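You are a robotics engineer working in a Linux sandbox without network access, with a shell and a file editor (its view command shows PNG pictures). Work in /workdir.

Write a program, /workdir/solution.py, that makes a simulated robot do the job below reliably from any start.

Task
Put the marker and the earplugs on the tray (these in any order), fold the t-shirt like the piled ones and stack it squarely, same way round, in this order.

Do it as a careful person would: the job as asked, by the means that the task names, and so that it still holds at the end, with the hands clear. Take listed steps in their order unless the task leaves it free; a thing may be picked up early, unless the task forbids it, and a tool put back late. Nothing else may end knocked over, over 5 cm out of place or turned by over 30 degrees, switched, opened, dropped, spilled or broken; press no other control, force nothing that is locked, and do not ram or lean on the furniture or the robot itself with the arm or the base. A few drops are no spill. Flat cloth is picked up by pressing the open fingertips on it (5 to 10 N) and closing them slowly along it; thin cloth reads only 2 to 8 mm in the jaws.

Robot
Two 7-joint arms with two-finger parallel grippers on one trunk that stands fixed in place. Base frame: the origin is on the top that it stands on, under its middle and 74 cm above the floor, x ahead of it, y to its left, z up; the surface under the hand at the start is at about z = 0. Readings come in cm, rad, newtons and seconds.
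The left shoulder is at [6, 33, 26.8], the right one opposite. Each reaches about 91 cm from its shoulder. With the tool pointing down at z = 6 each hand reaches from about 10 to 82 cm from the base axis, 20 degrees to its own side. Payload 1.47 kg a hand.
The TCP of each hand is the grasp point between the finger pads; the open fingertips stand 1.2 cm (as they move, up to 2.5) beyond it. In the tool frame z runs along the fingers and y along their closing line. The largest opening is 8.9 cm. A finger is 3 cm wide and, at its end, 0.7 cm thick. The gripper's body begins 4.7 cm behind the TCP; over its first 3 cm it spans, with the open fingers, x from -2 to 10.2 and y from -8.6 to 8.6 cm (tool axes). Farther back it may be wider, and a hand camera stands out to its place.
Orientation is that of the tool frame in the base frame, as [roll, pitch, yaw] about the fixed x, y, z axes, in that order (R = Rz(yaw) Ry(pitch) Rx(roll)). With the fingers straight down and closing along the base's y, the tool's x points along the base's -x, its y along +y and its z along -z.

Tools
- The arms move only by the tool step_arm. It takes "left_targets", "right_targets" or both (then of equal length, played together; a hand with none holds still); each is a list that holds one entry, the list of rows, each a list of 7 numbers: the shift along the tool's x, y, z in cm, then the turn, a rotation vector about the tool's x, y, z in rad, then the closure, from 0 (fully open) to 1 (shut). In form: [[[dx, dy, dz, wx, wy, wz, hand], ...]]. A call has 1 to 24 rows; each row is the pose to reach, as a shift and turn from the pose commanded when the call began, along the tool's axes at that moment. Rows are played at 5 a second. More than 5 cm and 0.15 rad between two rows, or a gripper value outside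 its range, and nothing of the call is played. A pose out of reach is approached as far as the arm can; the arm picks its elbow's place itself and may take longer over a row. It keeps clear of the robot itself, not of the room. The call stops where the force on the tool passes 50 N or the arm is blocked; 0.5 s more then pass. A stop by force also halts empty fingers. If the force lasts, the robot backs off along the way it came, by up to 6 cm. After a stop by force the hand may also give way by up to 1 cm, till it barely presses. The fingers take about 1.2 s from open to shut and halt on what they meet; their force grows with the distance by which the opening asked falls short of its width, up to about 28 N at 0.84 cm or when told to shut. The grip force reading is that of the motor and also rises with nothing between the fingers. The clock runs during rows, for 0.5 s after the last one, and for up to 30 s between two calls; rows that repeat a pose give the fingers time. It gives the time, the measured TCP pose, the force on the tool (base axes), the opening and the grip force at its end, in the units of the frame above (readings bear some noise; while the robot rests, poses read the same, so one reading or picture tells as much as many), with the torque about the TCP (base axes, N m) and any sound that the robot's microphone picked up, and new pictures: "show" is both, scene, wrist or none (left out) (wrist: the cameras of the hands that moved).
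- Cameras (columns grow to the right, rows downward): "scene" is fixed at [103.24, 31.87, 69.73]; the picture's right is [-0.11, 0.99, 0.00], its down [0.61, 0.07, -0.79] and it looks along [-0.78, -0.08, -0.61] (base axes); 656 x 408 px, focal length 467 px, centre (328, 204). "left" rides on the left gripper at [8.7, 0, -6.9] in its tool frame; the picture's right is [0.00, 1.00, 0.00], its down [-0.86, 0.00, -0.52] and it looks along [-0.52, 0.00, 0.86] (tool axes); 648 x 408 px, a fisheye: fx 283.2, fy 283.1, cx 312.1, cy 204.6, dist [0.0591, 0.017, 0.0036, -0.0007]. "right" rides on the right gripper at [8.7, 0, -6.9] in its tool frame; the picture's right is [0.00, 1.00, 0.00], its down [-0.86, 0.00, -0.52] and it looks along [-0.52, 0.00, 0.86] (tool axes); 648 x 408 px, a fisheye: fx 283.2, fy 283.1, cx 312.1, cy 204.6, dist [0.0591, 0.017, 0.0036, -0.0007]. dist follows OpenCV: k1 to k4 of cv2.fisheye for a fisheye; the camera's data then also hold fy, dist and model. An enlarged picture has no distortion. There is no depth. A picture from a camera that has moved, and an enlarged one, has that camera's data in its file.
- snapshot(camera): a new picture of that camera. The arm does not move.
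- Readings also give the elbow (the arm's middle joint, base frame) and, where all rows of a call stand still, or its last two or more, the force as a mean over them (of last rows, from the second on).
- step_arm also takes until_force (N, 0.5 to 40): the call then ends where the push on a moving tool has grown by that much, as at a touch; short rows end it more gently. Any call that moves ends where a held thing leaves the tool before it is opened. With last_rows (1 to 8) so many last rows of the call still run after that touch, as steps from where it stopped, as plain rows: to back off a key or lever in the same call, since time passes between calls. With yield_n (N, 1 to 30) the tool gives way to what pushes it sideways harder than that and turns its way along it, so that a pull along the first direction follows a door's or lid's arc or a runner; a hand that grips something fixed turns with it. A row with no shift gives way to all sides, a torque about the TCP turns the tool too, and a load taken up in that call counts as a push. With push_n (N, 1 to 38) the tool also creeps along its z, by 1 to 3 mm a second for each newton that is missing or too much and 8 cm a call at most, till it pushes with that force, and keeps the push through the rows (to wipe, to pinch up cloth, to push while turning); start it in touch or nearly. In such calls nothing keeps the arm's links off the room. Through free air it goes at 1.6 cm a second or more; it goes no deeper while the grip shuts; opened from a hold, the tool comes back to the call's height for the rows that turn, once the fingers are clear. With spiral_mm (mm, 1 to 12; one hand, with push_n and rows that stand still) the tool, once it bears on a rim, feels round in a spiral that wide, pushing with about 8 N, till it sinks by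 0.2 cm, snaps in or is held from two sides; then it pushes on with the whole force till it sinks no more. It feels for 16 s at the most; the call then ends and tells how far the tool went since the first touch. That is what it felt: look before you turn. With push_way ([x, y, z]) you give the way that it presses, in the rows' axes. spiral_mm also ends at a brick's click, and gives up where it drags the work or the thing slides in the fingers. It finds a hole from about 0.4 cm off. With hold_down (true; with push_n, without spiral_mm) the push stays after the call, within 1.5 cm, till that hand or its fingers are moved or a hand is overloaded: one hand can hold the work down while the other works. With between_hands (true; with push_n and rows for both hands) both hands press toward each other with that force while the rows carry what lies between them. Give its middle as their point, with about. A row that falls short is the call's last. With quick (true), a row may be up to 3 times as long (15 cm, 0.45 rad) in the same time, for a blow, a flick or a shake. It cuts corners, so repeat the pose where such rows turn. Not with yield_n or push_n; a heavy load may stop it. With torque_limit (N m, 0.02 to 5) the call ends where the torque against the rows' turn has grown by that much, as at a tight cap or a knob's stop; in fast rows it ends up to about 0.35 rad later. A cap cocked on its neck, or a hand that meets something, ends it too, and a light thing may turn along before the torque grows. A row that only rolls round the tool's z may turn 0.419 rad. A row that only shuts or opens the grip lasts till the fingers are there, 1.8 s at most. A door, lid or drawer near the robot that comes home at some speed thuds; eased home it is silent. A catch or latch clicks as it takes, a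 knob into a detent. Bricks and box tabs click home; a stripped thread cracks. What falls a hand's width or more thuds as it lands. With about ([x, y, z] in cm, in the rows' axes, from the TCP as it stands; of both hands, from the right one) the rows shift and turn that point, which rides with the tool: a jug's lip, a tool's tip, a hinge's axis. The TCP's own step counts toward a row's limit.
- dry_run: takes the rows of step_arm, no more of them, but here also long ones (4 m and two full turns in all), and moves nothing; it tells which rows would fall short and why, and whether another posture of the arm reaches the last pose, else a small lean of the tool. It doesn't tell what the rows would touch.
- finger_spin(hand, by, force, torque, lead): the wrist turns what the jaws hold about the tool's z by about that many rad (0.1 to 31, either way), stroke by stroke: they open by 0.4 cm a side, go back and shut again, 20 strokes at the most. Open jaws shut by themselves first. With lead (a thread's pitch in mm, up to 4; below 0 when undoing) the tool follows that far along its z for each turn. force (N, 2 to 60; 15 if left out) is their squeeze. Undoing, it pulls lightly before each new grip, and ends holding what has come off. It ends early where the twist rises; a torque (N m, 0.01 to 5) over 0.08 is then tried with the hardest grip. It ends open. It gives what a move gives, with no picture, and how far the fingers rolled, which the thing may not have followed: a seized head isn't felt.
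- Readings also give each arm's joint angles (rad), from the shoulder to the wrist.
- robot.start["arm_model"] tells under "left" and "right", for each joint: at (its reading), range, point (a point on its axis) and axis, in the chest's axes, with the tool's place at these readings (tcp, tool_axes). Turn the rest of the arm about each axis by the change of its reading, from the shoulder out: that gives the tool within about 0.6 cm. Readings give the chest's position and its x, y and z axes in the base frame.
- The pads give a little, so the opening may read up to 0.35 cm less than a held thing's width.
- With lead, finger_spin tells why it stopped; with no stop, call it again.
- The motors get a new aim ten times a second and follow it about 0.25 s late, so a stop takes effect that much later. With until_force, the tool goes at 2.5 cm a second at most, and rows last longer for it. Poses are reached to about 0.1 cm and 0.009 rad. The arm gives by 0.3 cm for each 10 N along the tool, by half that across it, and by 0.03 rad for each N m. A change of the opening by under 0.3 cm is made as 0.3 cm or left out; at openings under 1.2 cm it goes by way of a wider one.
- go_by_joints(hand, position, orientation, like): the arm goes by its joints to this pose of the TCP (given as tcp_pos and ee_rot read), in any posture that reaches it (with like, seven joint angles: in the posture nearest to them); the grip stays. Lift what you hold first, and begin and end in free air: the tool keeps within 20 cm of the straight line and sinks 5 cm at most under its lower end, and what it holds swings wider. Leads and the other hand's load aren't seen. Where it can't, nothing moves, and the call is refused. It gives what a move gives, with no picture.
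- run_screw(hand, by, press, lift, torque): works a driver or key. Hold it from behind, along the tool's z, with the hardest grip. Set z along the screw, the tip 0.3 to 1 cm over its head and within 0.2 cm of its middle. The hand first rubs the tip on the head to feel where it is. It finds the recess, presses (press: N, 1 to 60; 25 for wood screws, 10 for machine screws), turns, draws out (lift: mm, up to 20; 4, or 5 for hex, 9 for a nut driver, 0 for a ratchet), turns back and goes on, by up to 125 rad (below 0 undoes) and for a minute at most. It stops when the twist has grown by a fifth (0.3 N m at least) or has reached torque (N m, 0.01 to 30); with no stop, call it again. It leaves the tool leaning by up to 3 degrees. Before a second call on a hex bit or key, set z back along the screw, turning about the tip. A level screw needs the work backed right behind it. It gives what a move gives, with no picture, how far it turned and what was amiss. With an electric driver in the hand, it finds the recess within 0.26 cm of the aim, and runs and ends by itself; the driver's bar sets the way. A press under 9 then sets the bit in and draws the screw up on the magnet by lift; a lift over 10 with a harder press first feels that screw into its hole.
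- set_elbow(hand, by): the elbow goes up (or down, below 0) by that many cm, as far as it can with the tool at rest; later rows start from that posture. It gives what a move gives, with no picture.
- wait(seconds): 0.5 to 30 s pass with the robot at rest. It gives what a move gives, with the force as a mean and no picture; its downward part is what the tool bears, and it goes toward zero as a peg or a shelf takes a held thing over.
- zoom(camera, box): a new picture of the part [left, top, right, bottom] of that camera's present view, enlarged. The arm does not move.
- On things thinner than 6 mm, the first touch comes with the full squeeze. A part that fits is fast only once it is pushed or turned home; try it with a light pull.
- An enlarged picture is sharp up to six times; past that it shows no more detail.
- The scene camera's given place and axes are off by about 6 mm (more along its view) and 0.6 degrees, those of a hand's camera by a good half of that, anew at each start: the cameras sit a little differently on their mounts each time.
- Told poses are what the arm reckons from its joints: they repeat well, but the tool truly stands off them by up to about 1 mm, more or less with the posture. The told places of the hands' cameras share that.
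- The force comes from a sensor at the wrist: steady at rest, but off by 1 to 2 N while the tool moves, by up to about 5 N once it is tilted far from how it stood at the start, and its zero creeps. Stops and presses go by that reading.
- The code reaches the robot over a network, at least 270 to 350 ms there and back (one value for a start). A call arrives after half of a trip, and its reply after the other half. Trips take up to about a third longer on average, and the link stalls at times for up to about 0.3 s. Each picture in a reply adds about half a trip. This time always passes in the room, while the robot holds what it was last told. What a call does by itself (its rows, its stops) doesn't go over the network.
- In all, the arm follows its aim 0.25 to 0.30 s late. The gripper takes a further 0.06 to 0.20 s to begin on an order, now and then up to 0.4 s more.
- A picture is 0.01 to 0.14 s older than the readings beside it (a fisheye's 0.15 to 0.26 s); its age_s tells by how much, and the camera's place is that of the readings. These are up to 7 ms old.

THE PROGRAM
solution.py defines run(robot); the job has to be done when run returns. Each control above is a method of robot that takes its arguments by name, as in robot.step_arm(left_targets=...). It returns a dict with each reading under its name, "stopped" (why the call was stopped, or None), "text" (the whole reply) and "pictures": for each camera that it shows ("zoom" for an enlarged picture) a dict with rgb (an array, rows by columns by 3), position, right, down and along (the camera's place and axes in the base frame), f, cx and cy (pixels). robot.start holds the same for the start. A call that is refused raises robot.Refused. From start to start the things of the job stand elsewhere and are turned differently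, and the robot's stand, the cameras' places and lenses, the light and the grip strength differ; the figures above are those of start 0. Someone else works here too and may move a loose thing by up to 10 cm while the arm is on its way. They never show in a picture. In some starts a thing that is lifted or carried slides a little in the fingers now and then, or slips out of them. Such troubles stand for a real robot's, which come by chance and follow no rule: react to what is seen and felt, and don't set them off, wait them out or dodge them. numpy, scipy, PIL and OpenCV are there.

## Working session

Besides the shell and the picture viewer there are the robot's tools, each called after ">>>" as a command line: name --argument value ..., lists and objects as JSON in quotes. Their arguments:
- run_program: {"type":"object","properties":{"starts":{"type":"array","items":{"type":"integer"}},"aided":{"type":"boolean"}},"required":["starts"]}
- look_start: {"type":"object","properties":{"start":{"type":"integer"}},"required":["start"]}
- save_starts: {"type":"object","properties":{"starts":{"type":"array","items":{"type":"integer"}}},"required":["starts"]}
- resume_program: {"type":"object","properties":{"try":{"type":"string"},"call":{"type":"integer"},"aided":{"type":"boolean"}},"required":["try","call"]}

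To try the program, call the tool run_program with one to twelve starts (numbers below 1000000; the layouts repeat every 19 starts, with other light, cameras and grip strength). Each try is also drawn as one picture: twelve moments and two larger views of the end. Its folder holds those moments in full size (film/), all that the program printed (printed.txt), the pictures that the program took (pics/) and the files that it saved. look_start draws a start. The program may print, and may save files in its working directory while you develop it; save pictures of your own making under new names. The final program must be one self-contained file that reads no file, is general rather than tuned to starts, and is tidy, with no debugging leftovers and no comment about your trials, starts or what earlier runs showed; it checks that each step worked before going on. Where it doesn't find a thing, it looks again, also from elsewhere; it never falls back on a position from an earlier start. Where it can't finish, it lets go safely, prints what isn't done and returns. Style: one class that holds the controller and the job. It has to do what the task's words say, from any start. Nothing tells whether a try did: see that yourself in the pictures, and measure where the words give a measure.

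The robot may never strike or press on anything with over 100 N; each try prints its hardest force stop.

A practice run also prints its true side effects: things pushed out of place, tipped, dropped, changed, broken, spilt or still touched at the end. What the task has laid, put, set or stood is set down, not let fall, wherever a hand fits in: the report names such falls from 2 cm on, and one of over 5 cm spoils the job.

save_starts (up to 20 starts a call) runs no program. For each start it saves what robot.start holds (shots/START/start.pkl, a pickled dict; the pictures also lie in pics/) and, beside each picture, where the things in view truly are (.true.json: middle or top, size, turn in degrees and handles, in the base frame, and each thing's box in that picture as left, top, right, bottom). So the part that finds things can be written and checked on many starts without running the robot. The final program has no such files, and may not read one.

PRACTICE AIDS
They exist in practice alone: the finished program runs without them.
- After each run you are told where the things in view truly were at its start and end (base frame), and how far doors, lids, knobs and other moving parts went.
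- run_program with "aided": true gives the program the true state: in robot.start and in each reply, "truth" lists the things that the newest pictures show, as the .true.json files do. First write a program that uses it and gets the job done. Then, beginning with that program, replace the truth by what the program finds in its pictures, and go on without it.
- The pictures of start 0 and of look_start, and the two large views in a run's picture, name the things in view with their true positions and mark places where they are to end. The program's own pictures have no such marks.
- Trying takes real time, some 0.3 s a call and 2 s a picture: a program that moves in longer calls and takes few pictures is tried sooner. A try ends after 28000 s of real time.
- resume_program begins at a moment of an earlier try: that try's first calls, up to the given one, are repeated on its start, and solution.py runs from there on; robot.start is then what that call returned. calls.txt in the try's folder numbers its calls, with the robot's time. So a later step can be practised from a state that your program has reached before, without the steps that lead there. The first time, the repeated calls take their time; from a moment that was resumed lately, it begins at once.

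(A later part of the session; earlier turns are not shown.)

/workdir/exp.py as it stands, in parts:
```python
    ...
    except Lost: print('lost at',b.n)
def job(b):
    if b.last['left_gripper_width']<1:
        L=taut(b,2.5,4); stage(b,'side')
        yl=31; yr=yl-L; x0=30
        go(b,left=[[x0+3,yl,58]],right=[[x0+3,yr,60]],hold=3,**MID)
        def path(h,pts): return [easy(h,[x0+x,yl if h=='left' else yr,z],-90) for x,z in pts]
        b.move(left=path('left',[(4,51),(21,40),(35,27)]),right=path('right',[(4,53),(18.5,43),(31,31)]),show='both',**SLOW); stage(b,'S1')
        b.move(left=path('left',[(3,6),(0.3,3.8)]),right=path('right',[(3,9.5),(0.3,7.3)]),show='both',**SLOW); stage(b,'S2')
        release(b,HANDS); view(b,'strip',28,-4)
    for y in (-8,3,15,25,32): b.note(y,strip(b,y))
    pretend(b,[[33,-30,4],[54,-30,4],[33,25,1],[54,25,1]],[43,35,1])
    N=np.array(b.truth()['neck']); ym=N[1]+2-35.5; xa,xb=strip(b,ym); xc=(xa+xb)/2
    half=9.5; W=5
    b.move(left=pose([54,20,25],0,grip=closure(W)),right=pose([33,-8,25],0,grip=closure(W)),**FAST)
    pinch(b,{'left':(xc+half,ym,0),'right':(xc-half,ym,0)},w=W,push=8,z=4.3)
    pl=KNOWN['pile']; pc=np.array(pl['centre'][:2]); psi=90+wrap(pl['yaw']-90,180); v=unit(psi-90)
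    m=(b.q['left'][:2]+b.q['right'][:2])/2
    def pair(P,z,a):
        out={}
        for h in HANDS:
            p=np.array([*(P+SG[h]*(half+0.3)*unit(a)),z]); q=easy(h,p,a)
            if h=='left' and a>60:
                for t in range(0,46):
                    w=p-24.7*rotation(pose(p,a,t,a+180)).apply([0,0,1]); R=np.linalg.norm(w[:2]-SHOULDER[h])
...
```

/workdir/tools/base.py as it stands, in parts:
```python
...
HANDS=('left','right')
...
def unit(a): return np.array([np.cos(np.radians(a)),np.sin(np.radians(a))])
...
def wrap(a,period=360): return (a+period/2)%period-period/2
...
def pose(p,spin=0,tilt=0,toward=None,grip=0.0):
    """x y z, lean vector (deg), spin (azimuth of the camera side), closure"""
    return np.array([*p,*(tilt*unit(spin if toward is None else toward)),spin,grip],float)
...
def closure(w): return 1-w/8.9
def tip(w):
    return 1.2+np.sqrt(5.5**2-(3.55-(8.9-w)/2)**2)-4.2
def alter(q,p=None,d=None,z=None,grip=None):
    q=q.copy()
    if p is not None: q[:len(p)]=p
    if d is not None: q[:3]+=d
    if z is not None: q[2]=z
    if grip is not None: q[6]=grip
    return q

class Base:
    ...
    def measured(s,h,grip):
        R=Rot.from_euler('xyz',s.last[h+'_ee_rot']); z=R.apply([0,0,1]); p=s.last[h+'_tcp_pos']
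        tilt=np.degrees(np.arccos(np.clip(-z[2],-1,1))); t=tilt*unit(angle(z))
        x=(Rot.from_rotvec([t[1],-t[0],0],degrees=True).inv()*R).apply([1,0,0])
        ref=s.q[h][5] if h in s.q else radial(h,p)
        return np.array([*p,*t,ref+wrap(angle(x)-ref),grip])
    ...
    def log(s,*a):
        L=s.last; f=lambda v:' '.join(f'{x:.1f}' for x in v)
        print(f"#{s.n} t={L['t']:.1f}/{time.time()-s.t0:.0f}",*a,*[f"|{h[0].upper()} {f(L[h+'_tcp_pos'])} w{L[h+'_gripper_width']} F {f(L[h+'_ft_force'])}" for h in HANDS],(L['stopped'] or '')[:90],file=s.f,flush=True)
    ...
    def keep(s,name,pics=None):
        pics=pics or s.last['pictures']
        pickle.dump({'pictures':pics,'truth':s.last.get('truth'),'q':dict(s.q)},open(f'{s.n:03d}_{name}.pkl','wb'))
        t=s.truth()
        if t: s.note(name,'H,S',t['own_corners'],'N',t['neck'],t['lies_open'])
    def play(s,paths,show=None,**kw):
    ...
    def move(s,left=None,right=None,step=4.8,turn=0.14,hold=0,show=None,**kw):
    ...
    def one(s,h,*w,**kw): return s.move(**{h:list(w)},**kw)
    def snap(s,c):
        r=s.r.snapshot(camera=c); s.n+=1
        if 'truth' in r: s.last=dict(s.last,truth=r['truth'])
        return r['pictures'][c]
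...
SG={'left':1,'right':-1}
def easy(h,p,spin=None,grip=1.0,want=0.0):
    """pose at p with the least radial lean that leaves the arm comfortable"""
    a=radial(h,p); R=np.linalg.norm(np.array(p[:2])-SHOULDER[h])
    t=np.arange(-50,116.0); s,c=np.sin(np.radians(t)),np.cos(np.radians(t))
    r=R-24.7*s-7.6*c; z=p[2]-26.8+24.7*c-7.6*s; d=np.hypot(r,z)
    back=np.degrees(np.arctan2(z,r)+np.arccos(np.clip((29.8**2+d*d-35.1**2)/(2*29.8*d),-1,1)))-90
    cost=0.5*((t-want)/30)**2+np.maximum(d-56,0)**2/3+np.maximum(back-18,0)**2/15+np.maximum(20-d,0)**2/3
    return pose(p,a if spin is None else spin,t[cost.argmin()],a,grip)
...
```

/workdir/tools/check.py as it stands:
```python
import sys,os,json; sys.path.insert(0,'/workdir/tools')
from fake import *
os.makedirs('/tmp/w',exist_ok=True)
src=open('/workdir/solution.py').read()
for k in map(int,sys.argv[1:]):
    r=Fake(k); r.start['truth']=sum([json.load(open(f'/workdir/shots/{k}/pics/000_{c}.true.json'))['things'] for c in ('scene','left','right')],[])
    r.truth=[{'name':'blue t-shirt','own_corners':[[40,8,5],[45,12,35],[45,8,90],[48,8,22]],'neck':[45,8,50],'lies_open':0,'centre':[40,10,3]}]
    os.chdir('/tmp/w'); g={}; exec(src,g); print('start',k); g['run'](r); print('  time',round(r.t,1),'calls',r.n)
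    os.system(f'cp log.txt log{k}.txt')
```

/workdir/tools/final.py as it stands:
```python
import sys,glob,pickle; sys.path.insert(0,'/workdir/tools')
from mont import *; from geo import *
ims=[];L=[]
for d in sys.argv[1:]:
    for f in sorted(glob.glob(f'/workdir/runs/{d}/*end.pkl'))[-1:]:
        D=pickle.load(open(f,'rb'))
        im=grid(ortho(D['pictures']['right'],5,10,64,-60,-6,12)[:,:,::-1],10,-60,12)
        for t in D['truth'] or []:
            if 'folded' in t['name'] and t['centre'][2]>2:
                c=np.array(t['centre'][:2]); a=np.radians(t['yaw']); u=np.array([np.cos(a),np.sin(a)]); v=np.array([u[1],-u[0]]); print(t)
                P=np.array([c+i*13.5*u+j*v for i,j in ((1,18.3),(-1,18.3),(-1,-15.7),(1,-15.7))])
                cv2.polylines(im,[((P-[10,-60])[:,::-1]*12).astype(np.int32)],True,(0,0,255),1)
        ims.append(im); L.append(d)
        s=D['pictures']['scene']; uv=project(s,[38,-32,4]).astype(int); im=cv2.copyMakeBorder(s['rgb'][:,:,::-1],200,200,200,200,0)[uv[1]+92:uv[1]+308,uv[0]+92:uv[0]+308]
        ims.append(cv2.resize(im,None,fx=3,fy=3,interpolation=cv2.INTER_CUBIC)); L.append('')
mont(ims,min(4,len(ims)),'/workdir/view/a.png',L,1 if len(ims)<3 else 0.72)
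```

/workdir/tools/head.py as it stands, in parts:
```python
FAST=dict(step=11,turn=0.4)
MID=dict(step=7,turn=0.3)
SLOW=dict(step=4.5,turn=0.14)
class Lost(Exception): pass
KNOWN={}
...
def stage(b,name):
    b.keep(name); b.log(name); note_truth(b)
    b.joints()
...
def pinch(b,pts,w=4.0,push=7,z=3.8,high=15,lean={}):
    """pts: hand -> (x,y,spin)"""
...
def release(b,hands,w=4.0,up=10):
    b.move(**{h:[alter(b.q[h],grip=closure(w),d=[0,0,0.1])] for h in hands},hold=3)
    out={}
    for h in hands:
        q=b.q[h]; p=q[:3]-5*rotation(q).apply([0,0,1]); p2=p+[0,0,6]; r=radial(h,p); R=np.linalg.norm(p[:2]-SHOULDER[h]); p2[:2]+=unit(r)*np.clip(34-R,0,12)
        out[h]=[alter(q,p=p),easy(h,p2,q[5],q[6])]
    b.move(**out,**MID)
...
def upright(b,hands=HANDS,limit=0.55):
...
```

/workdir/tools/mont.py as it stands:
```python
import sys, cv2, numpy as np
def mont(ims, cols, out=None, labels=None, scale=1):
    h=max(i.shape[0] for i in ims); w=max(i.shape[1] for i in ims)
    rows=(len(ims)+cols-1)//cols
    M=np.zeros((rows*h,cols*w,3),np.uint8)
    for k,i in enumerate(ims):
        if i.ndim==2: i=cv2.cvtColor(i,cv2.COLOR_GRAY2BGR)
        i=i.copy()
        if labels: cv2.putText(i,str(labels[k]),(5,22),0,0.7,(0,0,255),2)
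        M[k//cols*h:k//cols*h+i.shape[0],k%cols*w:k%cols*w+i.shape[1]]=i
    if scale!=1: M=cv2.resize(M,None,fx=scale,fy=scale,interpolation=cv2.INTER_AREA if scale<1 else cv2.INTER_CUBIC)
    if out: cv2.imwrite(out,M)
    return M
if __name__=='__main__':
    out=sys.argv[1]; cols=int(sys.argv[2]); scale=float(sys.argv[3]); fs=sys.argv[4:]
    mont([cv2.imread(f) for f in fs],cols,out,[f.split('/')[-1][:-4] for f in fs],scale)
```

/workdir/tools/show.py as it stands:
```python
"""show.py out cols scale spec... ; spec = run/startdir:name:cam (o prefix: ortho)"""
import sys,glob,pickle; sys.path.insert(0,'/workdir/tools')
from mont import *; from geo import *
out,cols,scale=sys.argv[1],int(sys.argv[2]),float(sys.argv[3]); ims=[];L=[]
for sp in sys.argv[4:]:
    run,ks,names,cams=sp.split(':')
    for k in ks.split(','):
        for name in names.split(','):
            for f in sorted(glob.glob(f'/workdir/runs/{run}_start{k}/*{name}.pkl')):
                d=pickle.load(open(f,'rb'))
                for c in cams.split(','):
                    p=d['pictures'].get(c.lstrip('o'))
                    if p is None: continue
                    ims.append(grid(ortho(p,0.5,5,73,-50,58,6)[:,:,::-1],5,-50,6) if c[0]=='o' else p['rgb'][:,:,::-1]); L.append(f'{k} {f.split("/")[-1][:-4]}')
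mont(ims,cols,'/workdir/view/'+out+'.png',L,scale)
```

View /workdir/view/a.png

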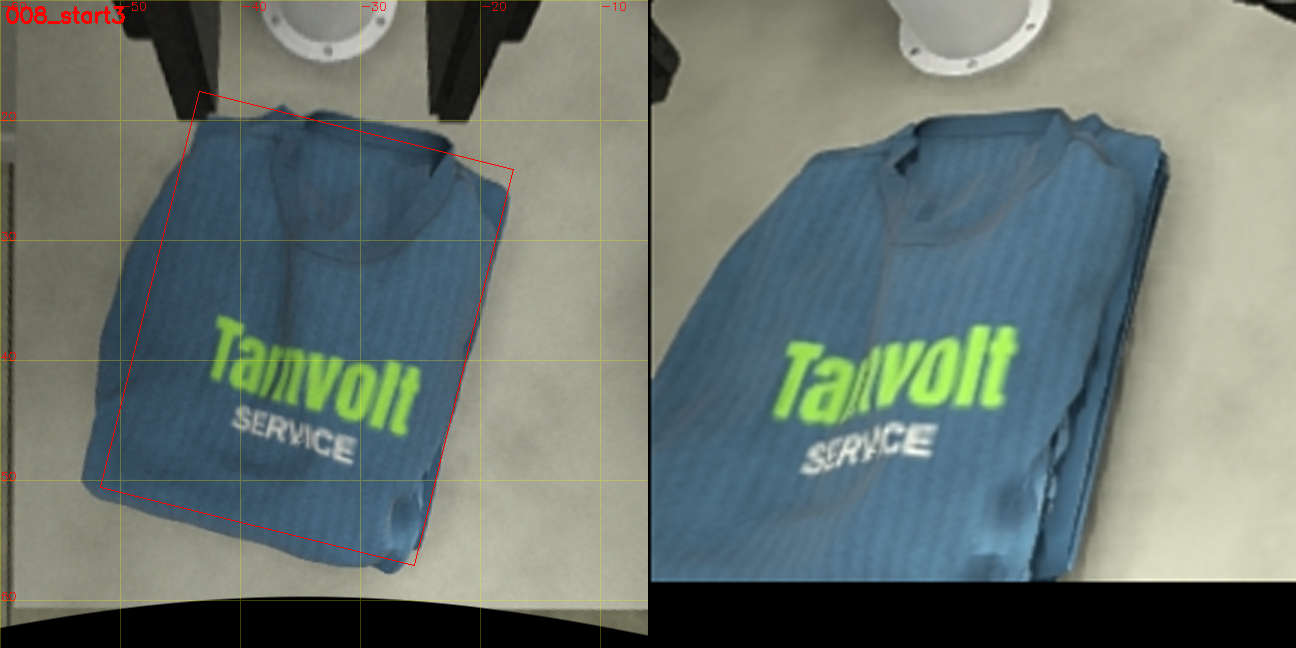

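```bash
cd /workdir && python3 - <<'E'
s=open('exp.py').read()
s=s.replace('''def job(b):''','''def pinch2(b,pts,w,push,rows,z=4.3,high=12,lean={}):
    Q={h:pose([p[0],p[1],high],p[2],*lean.get(h,(0,0)),grip=closure(w)) for h,p in pts.items()}
    b.move(**{h:[q,alter(q,z=z)] for h,q in Q.items()},**FAST)
    b.play({h:[b.q[h]]*8 for h in Q},push_n=push)
    for h in Q: b.q[h]=b.measured(h,closure(w))
    b.log('pressed',w,push,[b.last[h+'_tcp_pos'][2] for h in Q])
    b.play({h:[alter(b.q[h],grip=closure(v),d=[0,0,tip(v)-tip(w)]) for v in np.linspace(w,0,rows+1)[1:]] for h in Q},push_n=push)
    for h in Q: b.q[h]=b.measured(h,1.0)
    b.log('pinched',rows,[b.last[h+'_tcp_pos'][2] for h in Q])
def undo(b,w):
    b.move(**{h:alter(b.q[h],grip=closure(w),d=[0,0,0.1]) for h in HANDS},hold=3)
    b.move(**{h:alter(b.q[h],d=[0,0,8]) for h in HANDS},**MID)
def job(b):''')
s=s.replace("    pinch(b,{'left':(xc+half,ym,0),'right':(xc-half,ym,0)},w=W,push=8,z=4.3)\n",
"""    pinch2(b,{'left':(52.5,-9,0),'right':(31.5,-9,0)},5,8,10); undo(b,5)
    pinch2(b,{'left':(52.5,-3,0),'right':(31.5,-3,0)},5,4,3); undo(b,5)
    half=10; pinch2(b,{'left':(xc+half,ym,0),'right':(xc-half,ym,0)},7,8,10)
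""")
s+='''    n=unit(psi); P=tipp+8*v
    b.move(left=pose([*(P+10*n+[6,6]),26],psi,grip=closure(7)),right=pose([*(P-10*n+[6,0]),26],psi,grip=closure(7)),**FAST)
    pinch2(b,{'left':(*(P+10*n),psi),'right':(*(P-10*n),psi)},7,8,10,z=8.5,high=18)
    b.move(**{h:alter(b.q[h],d=[12,0,36]) for h in HANDS},show='both',**MID); stage(b,'eight')
'''
open('exp.py','w').write(s)
E
cat tools/base.py tools/head.py exp.py > solution.py && python3 tools/check.py 3; head -12 runs/008_start3/calls.txt; tail -22 runs/008_start3/calls.txt | head -9
```

```text
start 3
  !! call 25 {'shelf': (-50.14, 12)}
  !! call 26 {'shelf': (-53.33, 12)}
  !! call 27 {'shelf': (-53.49, 1)}
  !! call 30 {'shelf': (-47.54, 3)}
  !! call 31 {'shelf': (-56.59, 4)}
  !! call 32 {'right wall': (-15.94, 3), 'shelf': (-56.15, 1)}
  !! call 33 {'right wall': (-15.94, 1), 'shelf': (-52.91, 1)}
  !! call 34 {'right wall': (-15.91, 1), 'shelf': (-53.02, 7)}
  !! call 35 {'right wall': (-12.34, 1), 'shelf': (-57.26, 3), 'left short': (-5.79, 6)}
  time 74.5 calls 35
1 2.4 s step_arm
2 5.8 s step_arm
3 8.4 s step_arm
4 11.9 s step_arm
5 13.6 s step_arm
6 15.1 s step_arm
7 16.5 s step_arm
8 19.1 s step_arm
9 21.7 s step_arm
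10 24.3 s step_arm
11 25.7 s step_arm
12 27.2 s step_arm
46 125.0 s step_arm
47 132.3 s step_arm
48 135.6 s step_arm
49 138.0 s step_arm
50 140.2 s step_arm
51 142.5 s step_arm
52 145.7 s step_arm
53 149.0 s step_arm
54 151.1 s step_arm
```

```bash
cd /workdir && python3 - <<'E'
s=open('exp.py').read()
s=s[:s.index('    n=unit(psi); P=tipp+8*v')]+'''    n=unit(psi); P=tipp+9*v; P2=tipp+20*v
    upright(b)
    b.move(left=pose([*(P+10*n+[6,6]),26],psi,grip=closure(7)),right=pose([*(P2-10*n),26],psi,grip=closure(7)),**FAST)
    pinch2(b,{'left':(*(P+10*n),psi),'right':(*(P2-10*n),psi)},7,8,10,z=8.5,high=18)
    b.move(**{h:alter(b.q[h],d=[4,0,26]) for h in HANDS},show='both',**MID); stage(b,'eight')
'''
open('exp.py','w').write(s)
E
cat tools/base.py tools/head.py exp.py > solution.py && python3 tools/check.py 3
```

```text
start 3
  !! call 25 {'shelf': (-50.14, 12)}
  !! call 26 {'shelf': (-53.33, 12)}
  !! call 27 {'shelf': (-53.49, 1)}
  !! call 30 {'shelf': (-47.54, 3)}
  !! call 32 {'shelf': (-55.71, 4)}
  !! call 33 {'shelf': (-57.44, 3)}
  !! call 34 {'shelf': (-57.44, 1)}
  !! call 35 {'shelf': (-57.42, 1)}
  !! call 36 {'shelf': (-56.78, 1)}
  time 77.2 calls 36
```

>>> resume_program --try "runs/008_start3" --call 56 --aided true

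```text
start 3: the program ran to its end; ended at 242 s after 27 calls; force stops 0; side effects: work tee is still touched; picture: runs/009_start3/film.png
truly, at the start (base frame, cm): marker middle [48.2, -4.8, 0.8], turned -2.0 degrees; tray middle [51.0, 50.3, 1.4], turned -126.0 degrees; earplugs middle [48.7, 25.5, 1.0], turned -4.0 degrees; blue t-shirt middle [30.1, 10.5, 4.1], its own corners (two of the hem, then the upper outer ends) [[39.6, 11.8, 0.9], [29.3, 8.3, 0.1], [38.7, 21.2, 0.8], [37.7, 4.0, 0.1]], the middle of its top edge [19.5, 14.0, 0.4], 12% lying open; washing basket middle [20.1, 57.1, 4.5], turned -174.0 degrees
truly, at the end (base frame, cm): marker middle [49.0, 51.8, 1.2], turned 54.0 degrees; tray middle [50.9, 50.4, 1.4], turned -126.0 degrees; earplugs middle [59.8, 7.9, 1.0], turned 76.0 degrees; blue t-shirt middle [37.1, -33.0, 16.2], its own corners (two of the hem, then the upper outer ends) [[23.0, -27.2, 10.3], [31.6, -26.6, 27.6], [29.5, -28.5, 14.2], [39.8, -37.1, 22.7]], the middle of its top edge [32.5, -32.6, 29.2], 18% lying open; folded work shirt middle [36.1, -34.1, 2.9], turned 76.0 degrees; folded work shirt middle [34.6, -34.6, 0.9], turned 74.0 degrees
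```

```bash
cd /workdir && grep -v '^    l' runs/009_start3/log.txt | cut -c1-150; python3 tools/final.py 009_start3; python3 tools/show.py b 3 0.95 009:3:lift,carry,land,onpile,end,eight:scene
```

```text
    -8 (np.float64(27.0), np.float64(58.0))
    3 (np.float64(27.25), np.float64(56.5))
    15 (np.float64(27.75), np.float64(56.25))
    25 (np.float64(28.25), np.float64(55.25))
    32 (np.float64(28.75), np.float64(53.5))
    SHORT left 1.6 0.0 []
    SHORT right 1.8 0.0 []
#3 t=160.6/24 pressed 5 8 [2.69, 2.5] |L 52.5 -9.1 2.7 w5.04 F -1.9 1.2 7.8 |R 31.6 -9.0 2.5 w5.08 F -2.3 -0.9 9.6 
#4 t=169.8/99 pinched 10 [2.94, 2.75] |L 52.5 -9.2 2.9 w0.64 F 0.4 -0.3 8.2 |R 31.7 -8.9 2.8 w0.68 F -0.5 1.3 7.6 
    SHORT right 1.8 0.01 []
#8 t=177.4/143 pressed 5 4 [2.81, 2.54] |L 52.5 -2.9 2.8 w5.04 F -0.4 0.1 4.2 |R 31.3 -3.2 2.5 w5.04 F -0.6 -0.7 4.0 
#9 t=180.9/175 pinched 3 [3.2, 2.79] |L 52.5 -3.0 3.2 w0.72 F 0.5 -0.8 3.7 |R 31.3 -3.2 2.8 w0.36 F -1.0 0.2 4.4 
    SHORT left 1.9 0.01 []
    SHORT right 2.2 0.01 []
#13 t=189.1/224 pressed 7 8 [2.44, 2.14] |L 51.9 3.9 2.4 w7.12 F -1.8 0.6 7.8 |R 31.9 3.8 2.1 w7.08 F -1.7 -1.0 7.9 
#14 t=198.0/316 pinched 10 [3.17, 2.83] |L 52.0 3.8 3.2 w1.12 F -0.9 0.1 8.7 |R 32.1 3.9 2.8 w0.72 F 0.0 0.1 8.3 
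#15 t=201.5/349 lift |L 52.2 4.0 41.4 w1.04 F -0.8 -0.1 -1.7 |R 31.6 4.1 41.6 w0.64 F 0.7 -0.1 -0.7 
    carry H,S [[22.9, -34.6, 9.7], [19.2, -27.5, 13.9], [18.4, -30.5, 23.4], [18.1, -30.7, 26.4]] N [16.2, -29.5, 12.1] 0.09
#17 t=208.4/405 carry |L 23.9 -20.4 43.4 w1.0 F 0.0 -0.2 -1.6 |R 19.0 -40.2 44.0 w0.44 F 0.0 -0.4 1.1 
#18 t=212.2/437 land |L 44.2 -25.4 25.4 w1.0 F 0.2 -0.5 -1.5 |R 39.2 -45.5 26.0 w0.44 F 0.1 0.9 -0.4 
    onpile H,S [[25.1, -35.1, 4.6], [29.5, -28.4, 6.2], [35.9, -34.7, 6.4], [37.8, -36.4, 7.0]] N [25.3, -30.1, 4.8] 0.23
#19 t=215.2/468 onpile |L 55.1 -28.2 7.9 w1.0 F -1.4 -0.5 2.7 |R 50.1 -48.3 8.2 w0.44 F 0.0 1.4 1.0 
    end H,S [[25.1, -35.2, 4.5], [29.4, -28.5, 6.1], [35.8, -34.7, 6.2], [37.7, -36.5, 6.9]] N [25.4, -30.1, 4.5] 0.25
#22 t=222.8/530 end |L 43.9 2.3 35.4 w4.0 F 0.1 0.0 -0.9 |R 39.1 -34.0 41.0 w3.92 F -0.5 0.4 -0.4 
    SHORT left 2.4 0.01 []
    SHORT right 2.1 0.01 []
#25 t=229.5/567 pressed 7 8 [6.13, 6.44] |L 30.8 -22.2 6.1 w7.04 F 1.5 0.3 5.6 |R 36.5 -44.6 6.4 w7.08 F 0.0 -0.3 5.7 
#26 t=239.4/747 pinched 10 [6.8, 7.14] |L 31.0 -22.3 6.8 w0.68 F 4.2 -1.0 6.5 |R 36.5 -44.5 7.1 w0.72 F -0.8 0.2 7.6 
    eight H,S [[23.1, -27.3, 10.2], [31.6, -26.6, 27.6], [29.1, -28.8, 14.2], [39.8, -37.2, 22.7]] N [32.5, -32.6, 29.2] 0.18
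#27 t=241.8/786 eight |L 34.8 -22.6 32.0 w0.4 F 0.2 -0.6 -1.5 |R 40.4 -44.7 32.8 w0.68 F 0.0 -0.1 -1.1 
{'name': 'folded work shirt', 'centre': [36.1, -34.1, 2.9], 'size': [28.6, 37.2, 2.0], 'yaw': 76.0, 'tilt': 0, 'foot_top_z': [2.0, 3.9]}
```

```bash
cd /workdir && python3 - <<'E'
import cv2,numpy as np
a=cv2.imread('view/a.png'); b=cv2.imread('view/b.png')
a=cv2.resize(a,None,fx=0.7,fy=0.7); c=np.zeros((a.shape[0]+b.shape[0],b.shape[1],3),np.uint8); c[:a.shape[0],:a.shape[1]]=a; c[a.shape[0]:]=b; cv2.imwrite('view/c.png',c)
E
```

```text
(no output)
```

View /workdir/view/c.png

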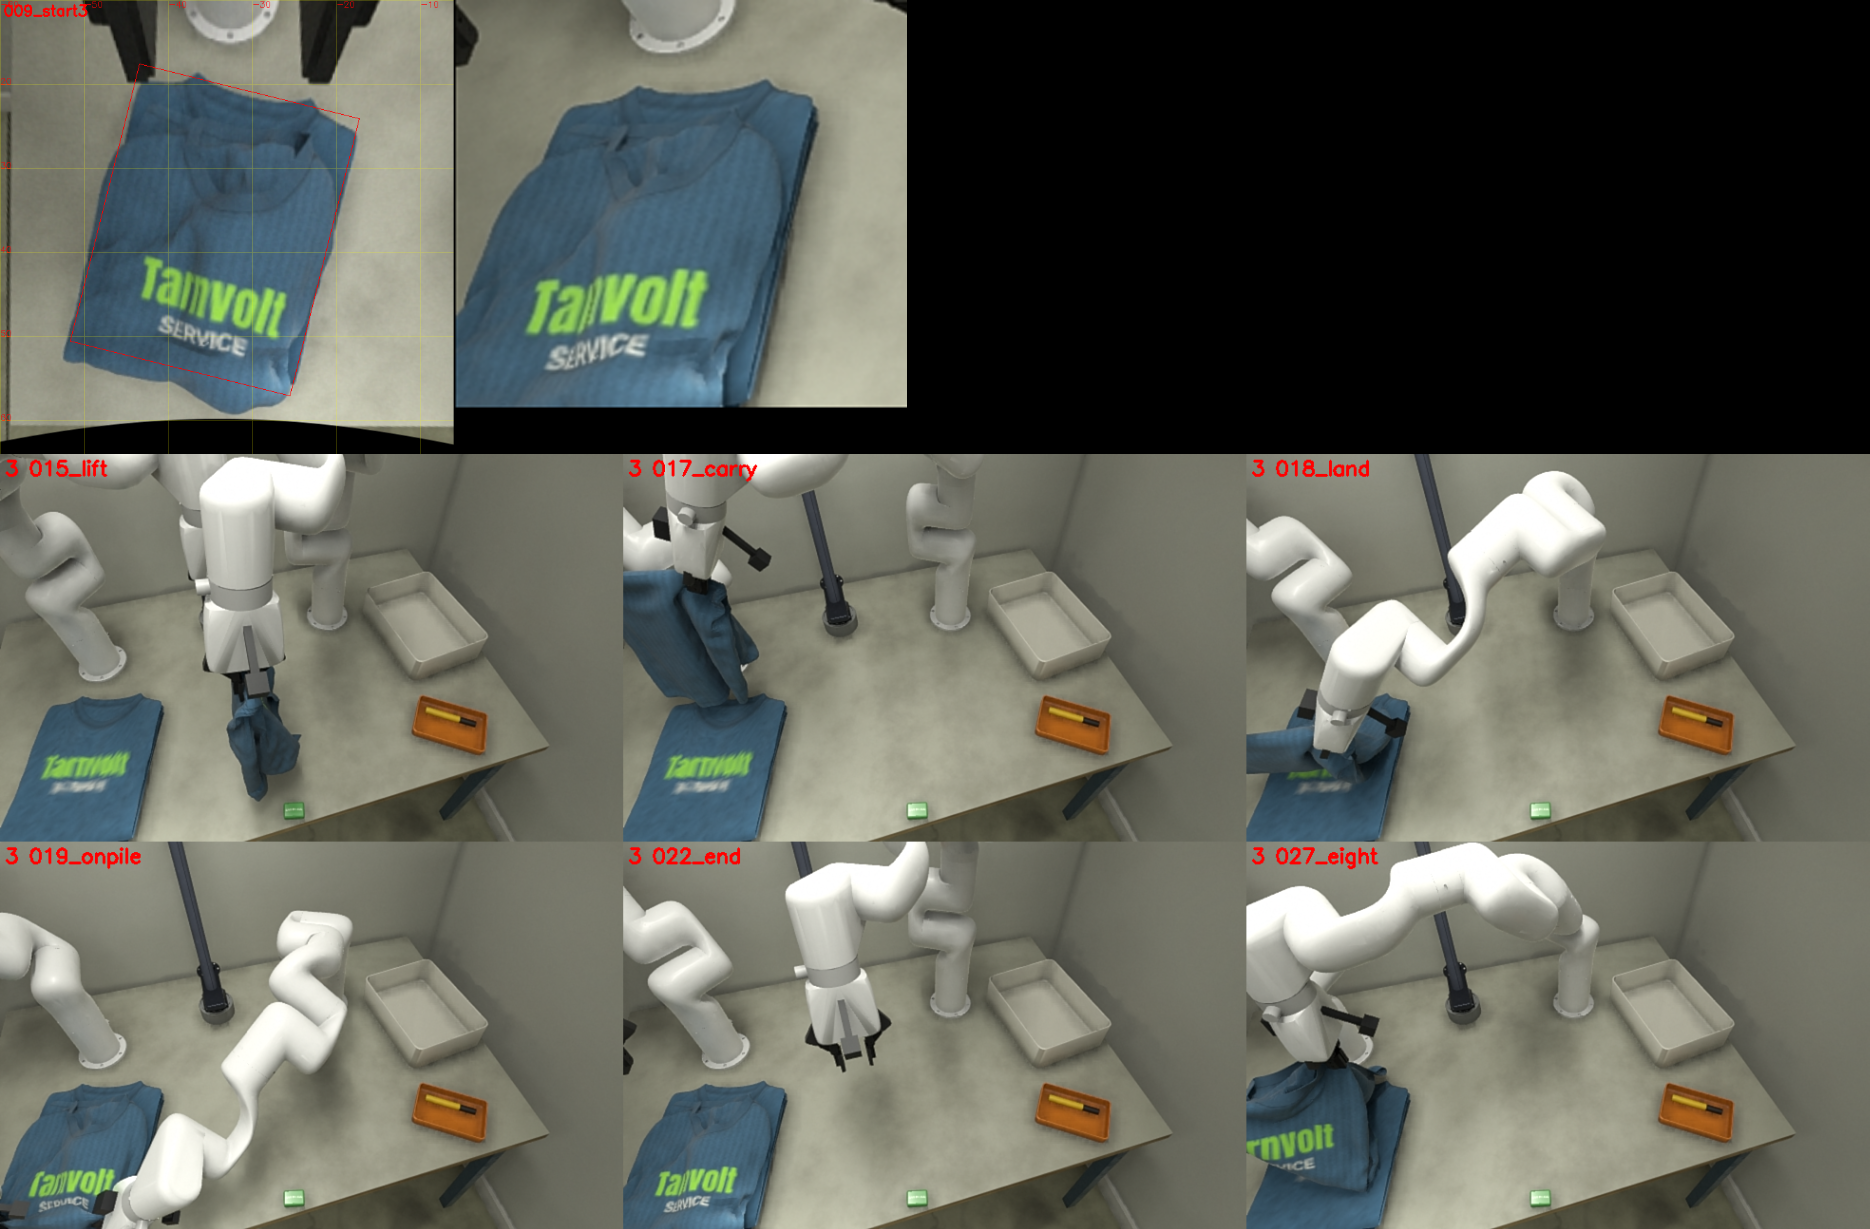

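```bash
cd /workdir && ls runs/007_start8/*.pkl | xargs -n1 basename | tr '\n' ' '; grep -E 'pinched|collar|fold' runs/007_start8/log.txt | cut -c1-130; python3 tools/show.py a 4 0.72 007:8:half,side,S2,packet,carry,onpile,end:scene 007:8:end:right 007:6:half,packet,carry,end:scene
```

```text
001_start.pkl 018_hang.pkl 019_laid.pkl 024_taut.pkl 025_diag.pkl 028_free.pkl 033_T.pkl 038_Tlay.pkl 045_mid.pkl 048_halfheld.pkl 051_half.pkl 056_side.pkl 058_S1.pkl 059_S2.pkl 062_packet.pkl 067_carry.pkl 069_onpile.pkl 072_end.pkl     G collar 25 0 4
#17 t=37.0/122 pinched 0 4.0 |L 20.4 8.4 2.8 w0.29 F 0.3 0.2 0.9 |R 38.0 -26.0 41.0 w8.89 F 0.4 -0.5 -0.4 
#22 t=52.6/379 pinched 0 4.0 |L 45.3 29.9 50.2 w0.29 F 0.1 -0.1 -0.9 |R 36.4 6.0 3.4 w0.77 F 0.4 0.4 2.6 
#31 t=72.0/689 pinched 0 4.0 |L 33.9 43.3 27.9 w0.29 F 0.0 -0.3 -0.5 |R 52.2 -8.4 2.8 w0.44 F -0.1 -0.1 2.4 
#43 t=102.7/988 pinched 0 4 |L 42.2 36.6 2.8 w0.53 F 0.3 -0.1 0.8 |R 42.9 -8.3 2.8 w0.48 F 0.3 -0.1 1.1 
#55 t=131.8/1420 pinched 0 4 |L 57.8 1.6 3.1 w0.24 F -0.1 -0.2 0.8 |R 27.1 1.2 2.8 w0.35 F 0.4 0.0 2.1 
#66 t=159.4/1685 pinched 0 4 |L 27.5 19.6 3.1 w0.2 F 0.3 -0.9 1.1 |R 27.4 -0.3 3.0 w0.44 F 0.3 1.1 3.0 
```

View /workdir/view/a.png

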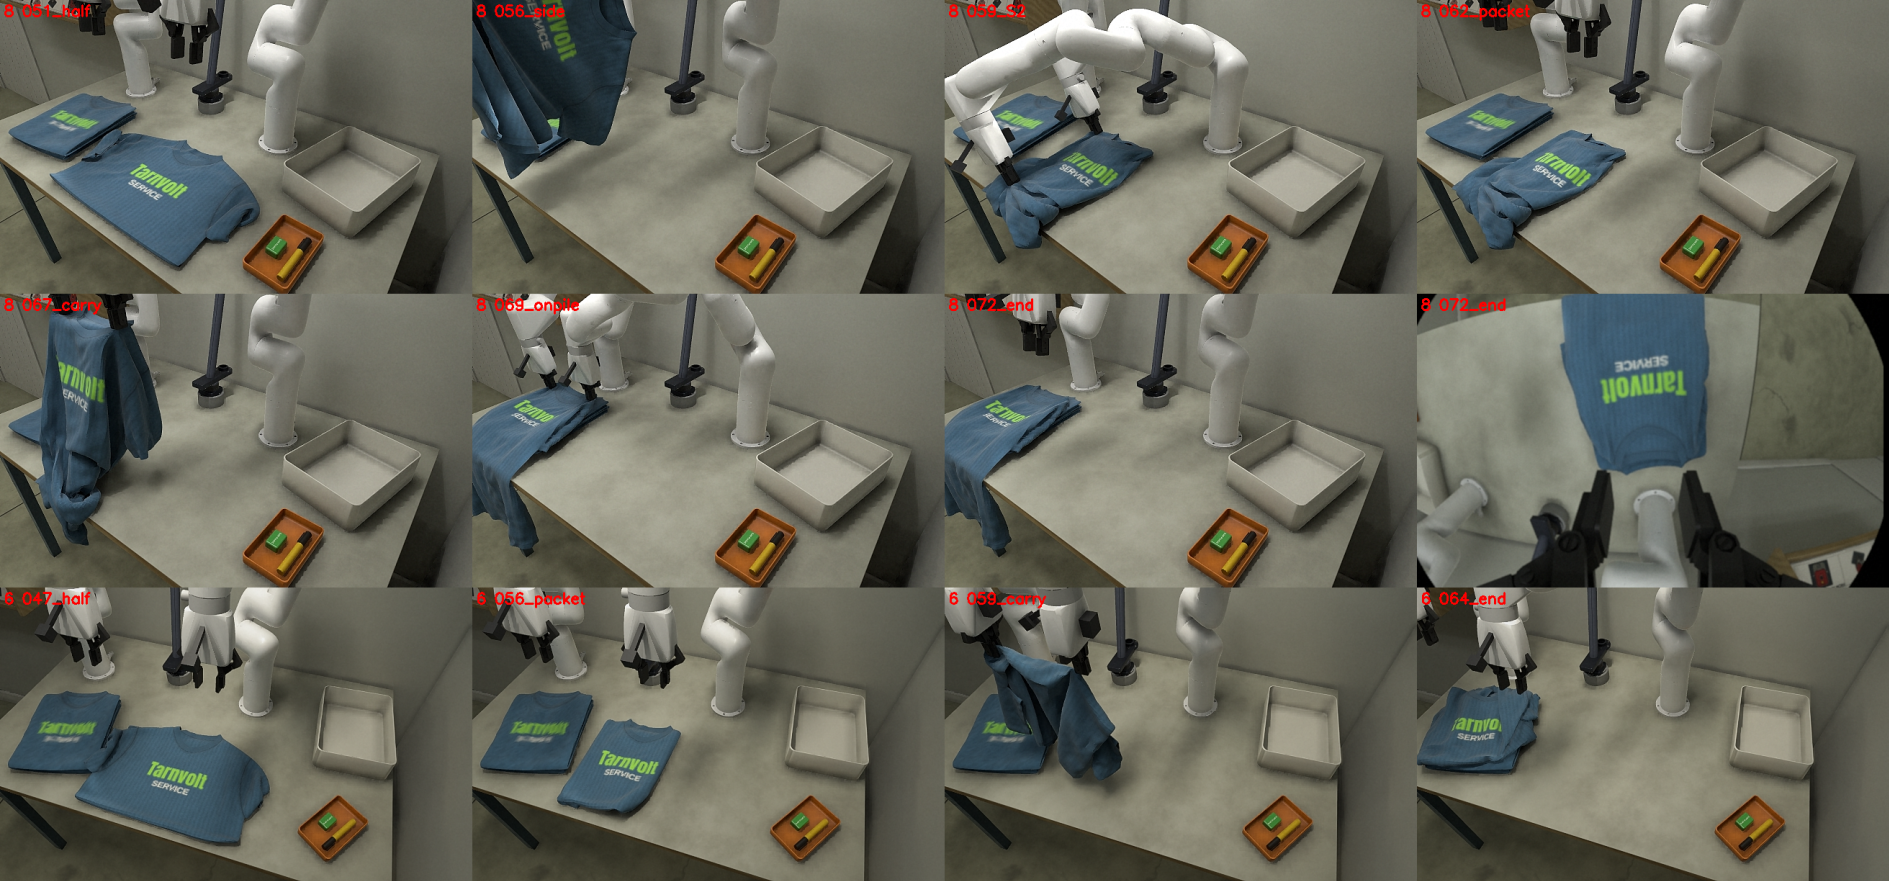

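```bash
cd /workdir && python3 - <<'E'
s=open('exp.py').read()
a=s.index("    b.move(left=pose([54,20,25],0")
s=s[:a]+'''    half=10; xc=42.0; ym=33.0
    b.move(left=pose([56,36,25],0,grip=closure(5)),right=pose([33,20,25],0,grip=closure(5)),**FAST)
    pinch2(b,{'left':(xc+half,ym,0),'right':(xc-half,ym,0)},5,8,5,z=3.8,lean={'right':(0,0)})
    pl=KNOWN['pile']; pc=np.array(pl['centre'][:2]); psi=90+wrap(pl['yaw']-90,180); v=unit(psi-90)
    m=(b.q['left'][:2]+b.q['right'][:2])/2
    def pair(P,z,a,w=0.3):
        return {h:easy(h,np.array([*(P+SG[h]*(half+w)*unit(a)),z]),a) for h in HANDS}
    def carry(*steps,**kw):
        Q=[pair(*s) for s in steps]; b.move(**{h:[q[h] for q in Q] for h in HANDS},**kw)
        if b.last['stopped']: b.log('STOP'); b.keep('stop',{'scene':b.snap('scene')}); raise Lost()
    carry((m+[2,-10],18,0),(m+[3,-25],40,15),(np.array([44,0]),62,50),(np.array([40,-6]),78,psi),show='both',**SLOW); stage(b,'lift')
    tipp=pc-16*v
    carry((tipp+3*v,76,psi),hold=4,show='both',**SLOW); stage(b,'carry')
    carry((tipp+3*v,71,psi),(tipp+20*v,57,psi),(tipp+38*v,38,psi),show='both',**SLOW); stage(b,'land')
    carry((tipp+8*v,10,psi),(tipp+4.5*v,8,psi),show='both',**SLOW)
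    stage(b,'onpile'); release(b,HANDS)
    b.move(left=pose([44,2,36],0,15,grip=closure(4)),right=pose([pc[0]+3,pc[1],41],0,8,grip=closure(4)),show='both',hold=1,**FAST); stage(b,'end')
'''
open('exp.py','w').write(s)
E
cat tools/base.py tools/head.py exp.py > solution.py && python3 tools/check.py 3
```

```text
start 3
  !! call 10 {'arms': (-4.86, 2)}
  !! call 11 {'arms': (-2.38, 8)}
  !! call 12 {'arms': (-2.46, 3)}
  !! call 13 {'arms': (-3.17, 2)}
  !! call 16 {'shelf': (-45.79, 8), 'left pole': (-0.13, 11), 'right wall': (-9.28, 11)}
  !! call 17 {'left pole': (-0.1, 4), 'right wall': (-9.36, 1), 'shelf': (-44.74, 1)}
  !! call 18 {'left pole': (1.56, 1), 'right wall': (-10.22, 1), 'shelf': (-45.61, 3)}
  !! call 19 {'shelf': (-44.03, 1)}
  time 45.4 calls 19
```

```bash
cd /workdir && python3 - <<'E'
s=open('exp.py').read()
s=s.replace("""    b.move(left=pose([56,36,25],0,grip=closure(5)),right=pose([33,20,25],0,grip=closure(5)),**FAST)
    pinch2(b,{'left':(xc+half,ym,0),'right':(xc-half,ym,0)},5,8,5,z=3.8,lean={'right':(0,0)})
""","""    b.move(left=pose([40,58,35],30,grip=closure(5)),right=pose([33,15,25],0,grip=closure(5)),**FAST)
    pinch2(b,{'right':(xc-half,ym,0)},5,8,5,z=3.8)
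    b.one('right',pose([xc-half,ym-0.5,5],0,40,90,1.0),**MID)
    b.one('left',pose([54,40,22],0,grip=closure(5)),**FAST); upright(b,['left'],0.3)
    pinch2(b,{'left':(xc+half,ym,0)},5,8,5,z=3.8)
""")
s=s.replace("        return {h:easy(h,np.array([*(P+SG[h]*(half+w)*unit(a)),z]),a) for h in HANDS}","        return {h:easy(h,np.array([*(P+SG[h]*(half+w)*unit(a)),z]),a,want=35 if h=='right' and P[1]>10 else 0) for h in HANDS}")
s=s.replace("carry((tipp+3*v,76,psi),hold=4","carry((tipp+6*v,76,psi),hold=4").replace("carry((tipp+3*v,71,psi),","carry((tipp+6*v,71,psi),")
open('exp.py','w').write(s)
E
cat tools/base.py tools/head.py exp.py > solution.py && python3 tools/check.py 3
```

```text
start 3
  !! call 21 {'left lim7': (0.03, 13)}
  !! call 22 {'left lim7': (0.08, 1), 'shelf': (-46.14, 8), 'right wall': (-9.41, 11)}
  !! call 23 {'right wall': (-9.48, 1), 'shelf': (-45.06, 1)}
  !! call 24 {'right wall': (-10.29, 1), 'shelf': (-45.95, 3)}
  !! call 25 {'shelf': (-44.34, 1)}
  time 57.2 calls 25
```

>>> resume_program --try "runs/008_start3" --call 56 --aided true

```text
start 3: the program ran to its end; ended at 204 s after 17 calls; force stops 0; side effects: none; picture: runs/010_start3/film.png
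truly, at the start (base frame, cm): marker middle [48.2, -4.8, 0.8], turned -2.0 degrees; tray middle [51.0, 50.3, 1.4], turned -126.0 degrees; earplugs middle [48.7, 25.5, 1.0], turned -4.0 degrees; blue t-shirt middle [30.1, 10.5, 4.1], its own corners (two of the hem, then the upper outer ends) [[39.6, 11.8, 0.9], [29.3, 8.3, 0.1], [38.7, 21.2, 0.8], [37.7, 4.0, 0.1]], the middle of its top edge [19.5, 14.0, 0.4], 12% lying open; washing basket middle [20.1, 57.1, 4.5], turned -174.0 degrees
truly, at the end (base frame, cm): marker middle [49.0, 51.8, 1.2], turned 54.0 degrees; tray middle [50.9, 50.4, 1.4], turned -126.0 degrees; earplugs middle [59.8, 7.9, 1.0], turned 76.0 degrees; blue t-shirt middle [38.9, -36.6, 5.2], its own corners (two of the hem, then the upper outer ends) [[27.9, -47.2, 1.0], [34.3, -29.5, 4.1], [50.0, -26.0, 4.0], [37.3, -51.2, 2.1]], the middle of its top edge [25.5, -31.4, 5.4], 29% lying open; folded work shirt middle [36.1, -34.1, 2.9], turned 76.0 degrees; folded work shirt middle [34.6, -34.6, 0.9], turned 74.0 degrees
```

```bash
cd /workdir && grep -v '^    l' runs/010_start3/log.txt | cut -c1-150 | tail -n +6; cat > tools/stack.py <<'E'
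import cv2,numpy as np
a=cv2.imread('/workdir/view/a.png'); b=cv2.imread('/workdir/view/b.png')
a=cv2.resize(a,None,fx=0.7,fy=0.7); c=np.zeros((a.shape[0]+b.shape[0],max(a.shape[1],b.shape[1]),3),np.uint8); c[:a.shape[0],:a.shape[1]]=a; c[a.shape[0]:,:b.shape[1]]=b; cv2.imwrite('/workdir/view/c.png',c)
E
python3 tools/final.py 010_start3; python3 tools/show.py b 4 0.6 010:3:lift,carry,land,onpile:scene; python3 tools/stack.py
```

```text
#3 t=161.3/26 pressed 5 8 [2.72] |L 40.0 58.0 35.0 w4.96 F 0.4 -0.1 -1.1 |R 32.3 32.9 2.7 w5.04 F -1.0 -1.3 7.4 
#4 t=164.7/59 pinched 5 [2.93] |L 40.0 58.0 35.0 w4.96 F 0.5 -0.1 -1.0 |R 32.5 32.9 2.9 w0.44 F 0.6 -1.3 8.0 
#8 t=174.1/151 pressed 5 8 [2.59] |L 52.1 32.9 2.6 w5.04 F -1.0 -0.5 8.2 |R 31.7 32.5 4.2 w0.4 F -1.3 -0.1 2.0 
#9 t=177.7/192 pinched 5 [2.8] |L 52.2 32.9 2.8 w0.32 F 0.3 -1.1 7.6 |R 31.7 32.5 4.2 w0.4 F -1.2 0.2 2.2 
#11 t=184.8/270 lift |L 42.2 3.9 77.5 w0.28 F 0.2 -0.4 -2.1 |R 37.6 -15.5 77.5 w0.4 F -2.2 1.5 0.1 
    carry H,S [[29.2, -48.4, 11.6], [37.5, -27.6, 14.3], [24.9, -22.7, 51.7], [20.3, -43.5, 53.4]] N [24.7, -32.5, 71.0] 0.1
#12 t=188.3/297 carry |L 28.6 -21.7 75.4 w0.28 F -0.2 -0.5 -1.5 |R 23.9 -41.2 75.7 w0.4 F -0.9 1.3 -2.4 
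#13 t=192.4/334 land |L 59.5 -29.6 37.2 w0.28 F 0.0 -0.1 -1.7 |R 54.8 -49.2 37.5 w0.4 F -0.2 -0.1 -0.5 
    onpile H,S [[28.0, -47.2, 1.0], [34.3, -29.5, 4.1], [50.0, -26.0, 4.0], [37.3, -51.2, 2.2]] N [25.6, -31.5, 5.3] 0.29
#14 t=195.9/374 onpile |L 27.1 -21.2 7.7 w0.28 F 2.4 -0.4 1.9 |R 22.1 -41.3 7.8 w0.4 F 1.4 -0.3 1.4 
    end H,S [[27.9, -47.2, 1.0], [34.3, -29.5, 4.1], [50.0, -26.0, 4.0], [37.3, -51.2, 2.1]] N [25.5, -31.4, 5.4] 0.29
#17 t=202.9/414 end |L 43.7 1.9 35.4 w4.0 F 0.2 -0.2 -0.8 |R 38.9 -33.9 40.5 w4.0 F -0.5 -0.1 -0.3 
{'name': 'folded work shirt', 'centre': [36.1, -34.1, 2.9], 'size': [28.6, 37.2, 2.0], 'yaw': 76.0, 'tilt': 0, 'foot_top_z': [2.0, 3.9]}
```

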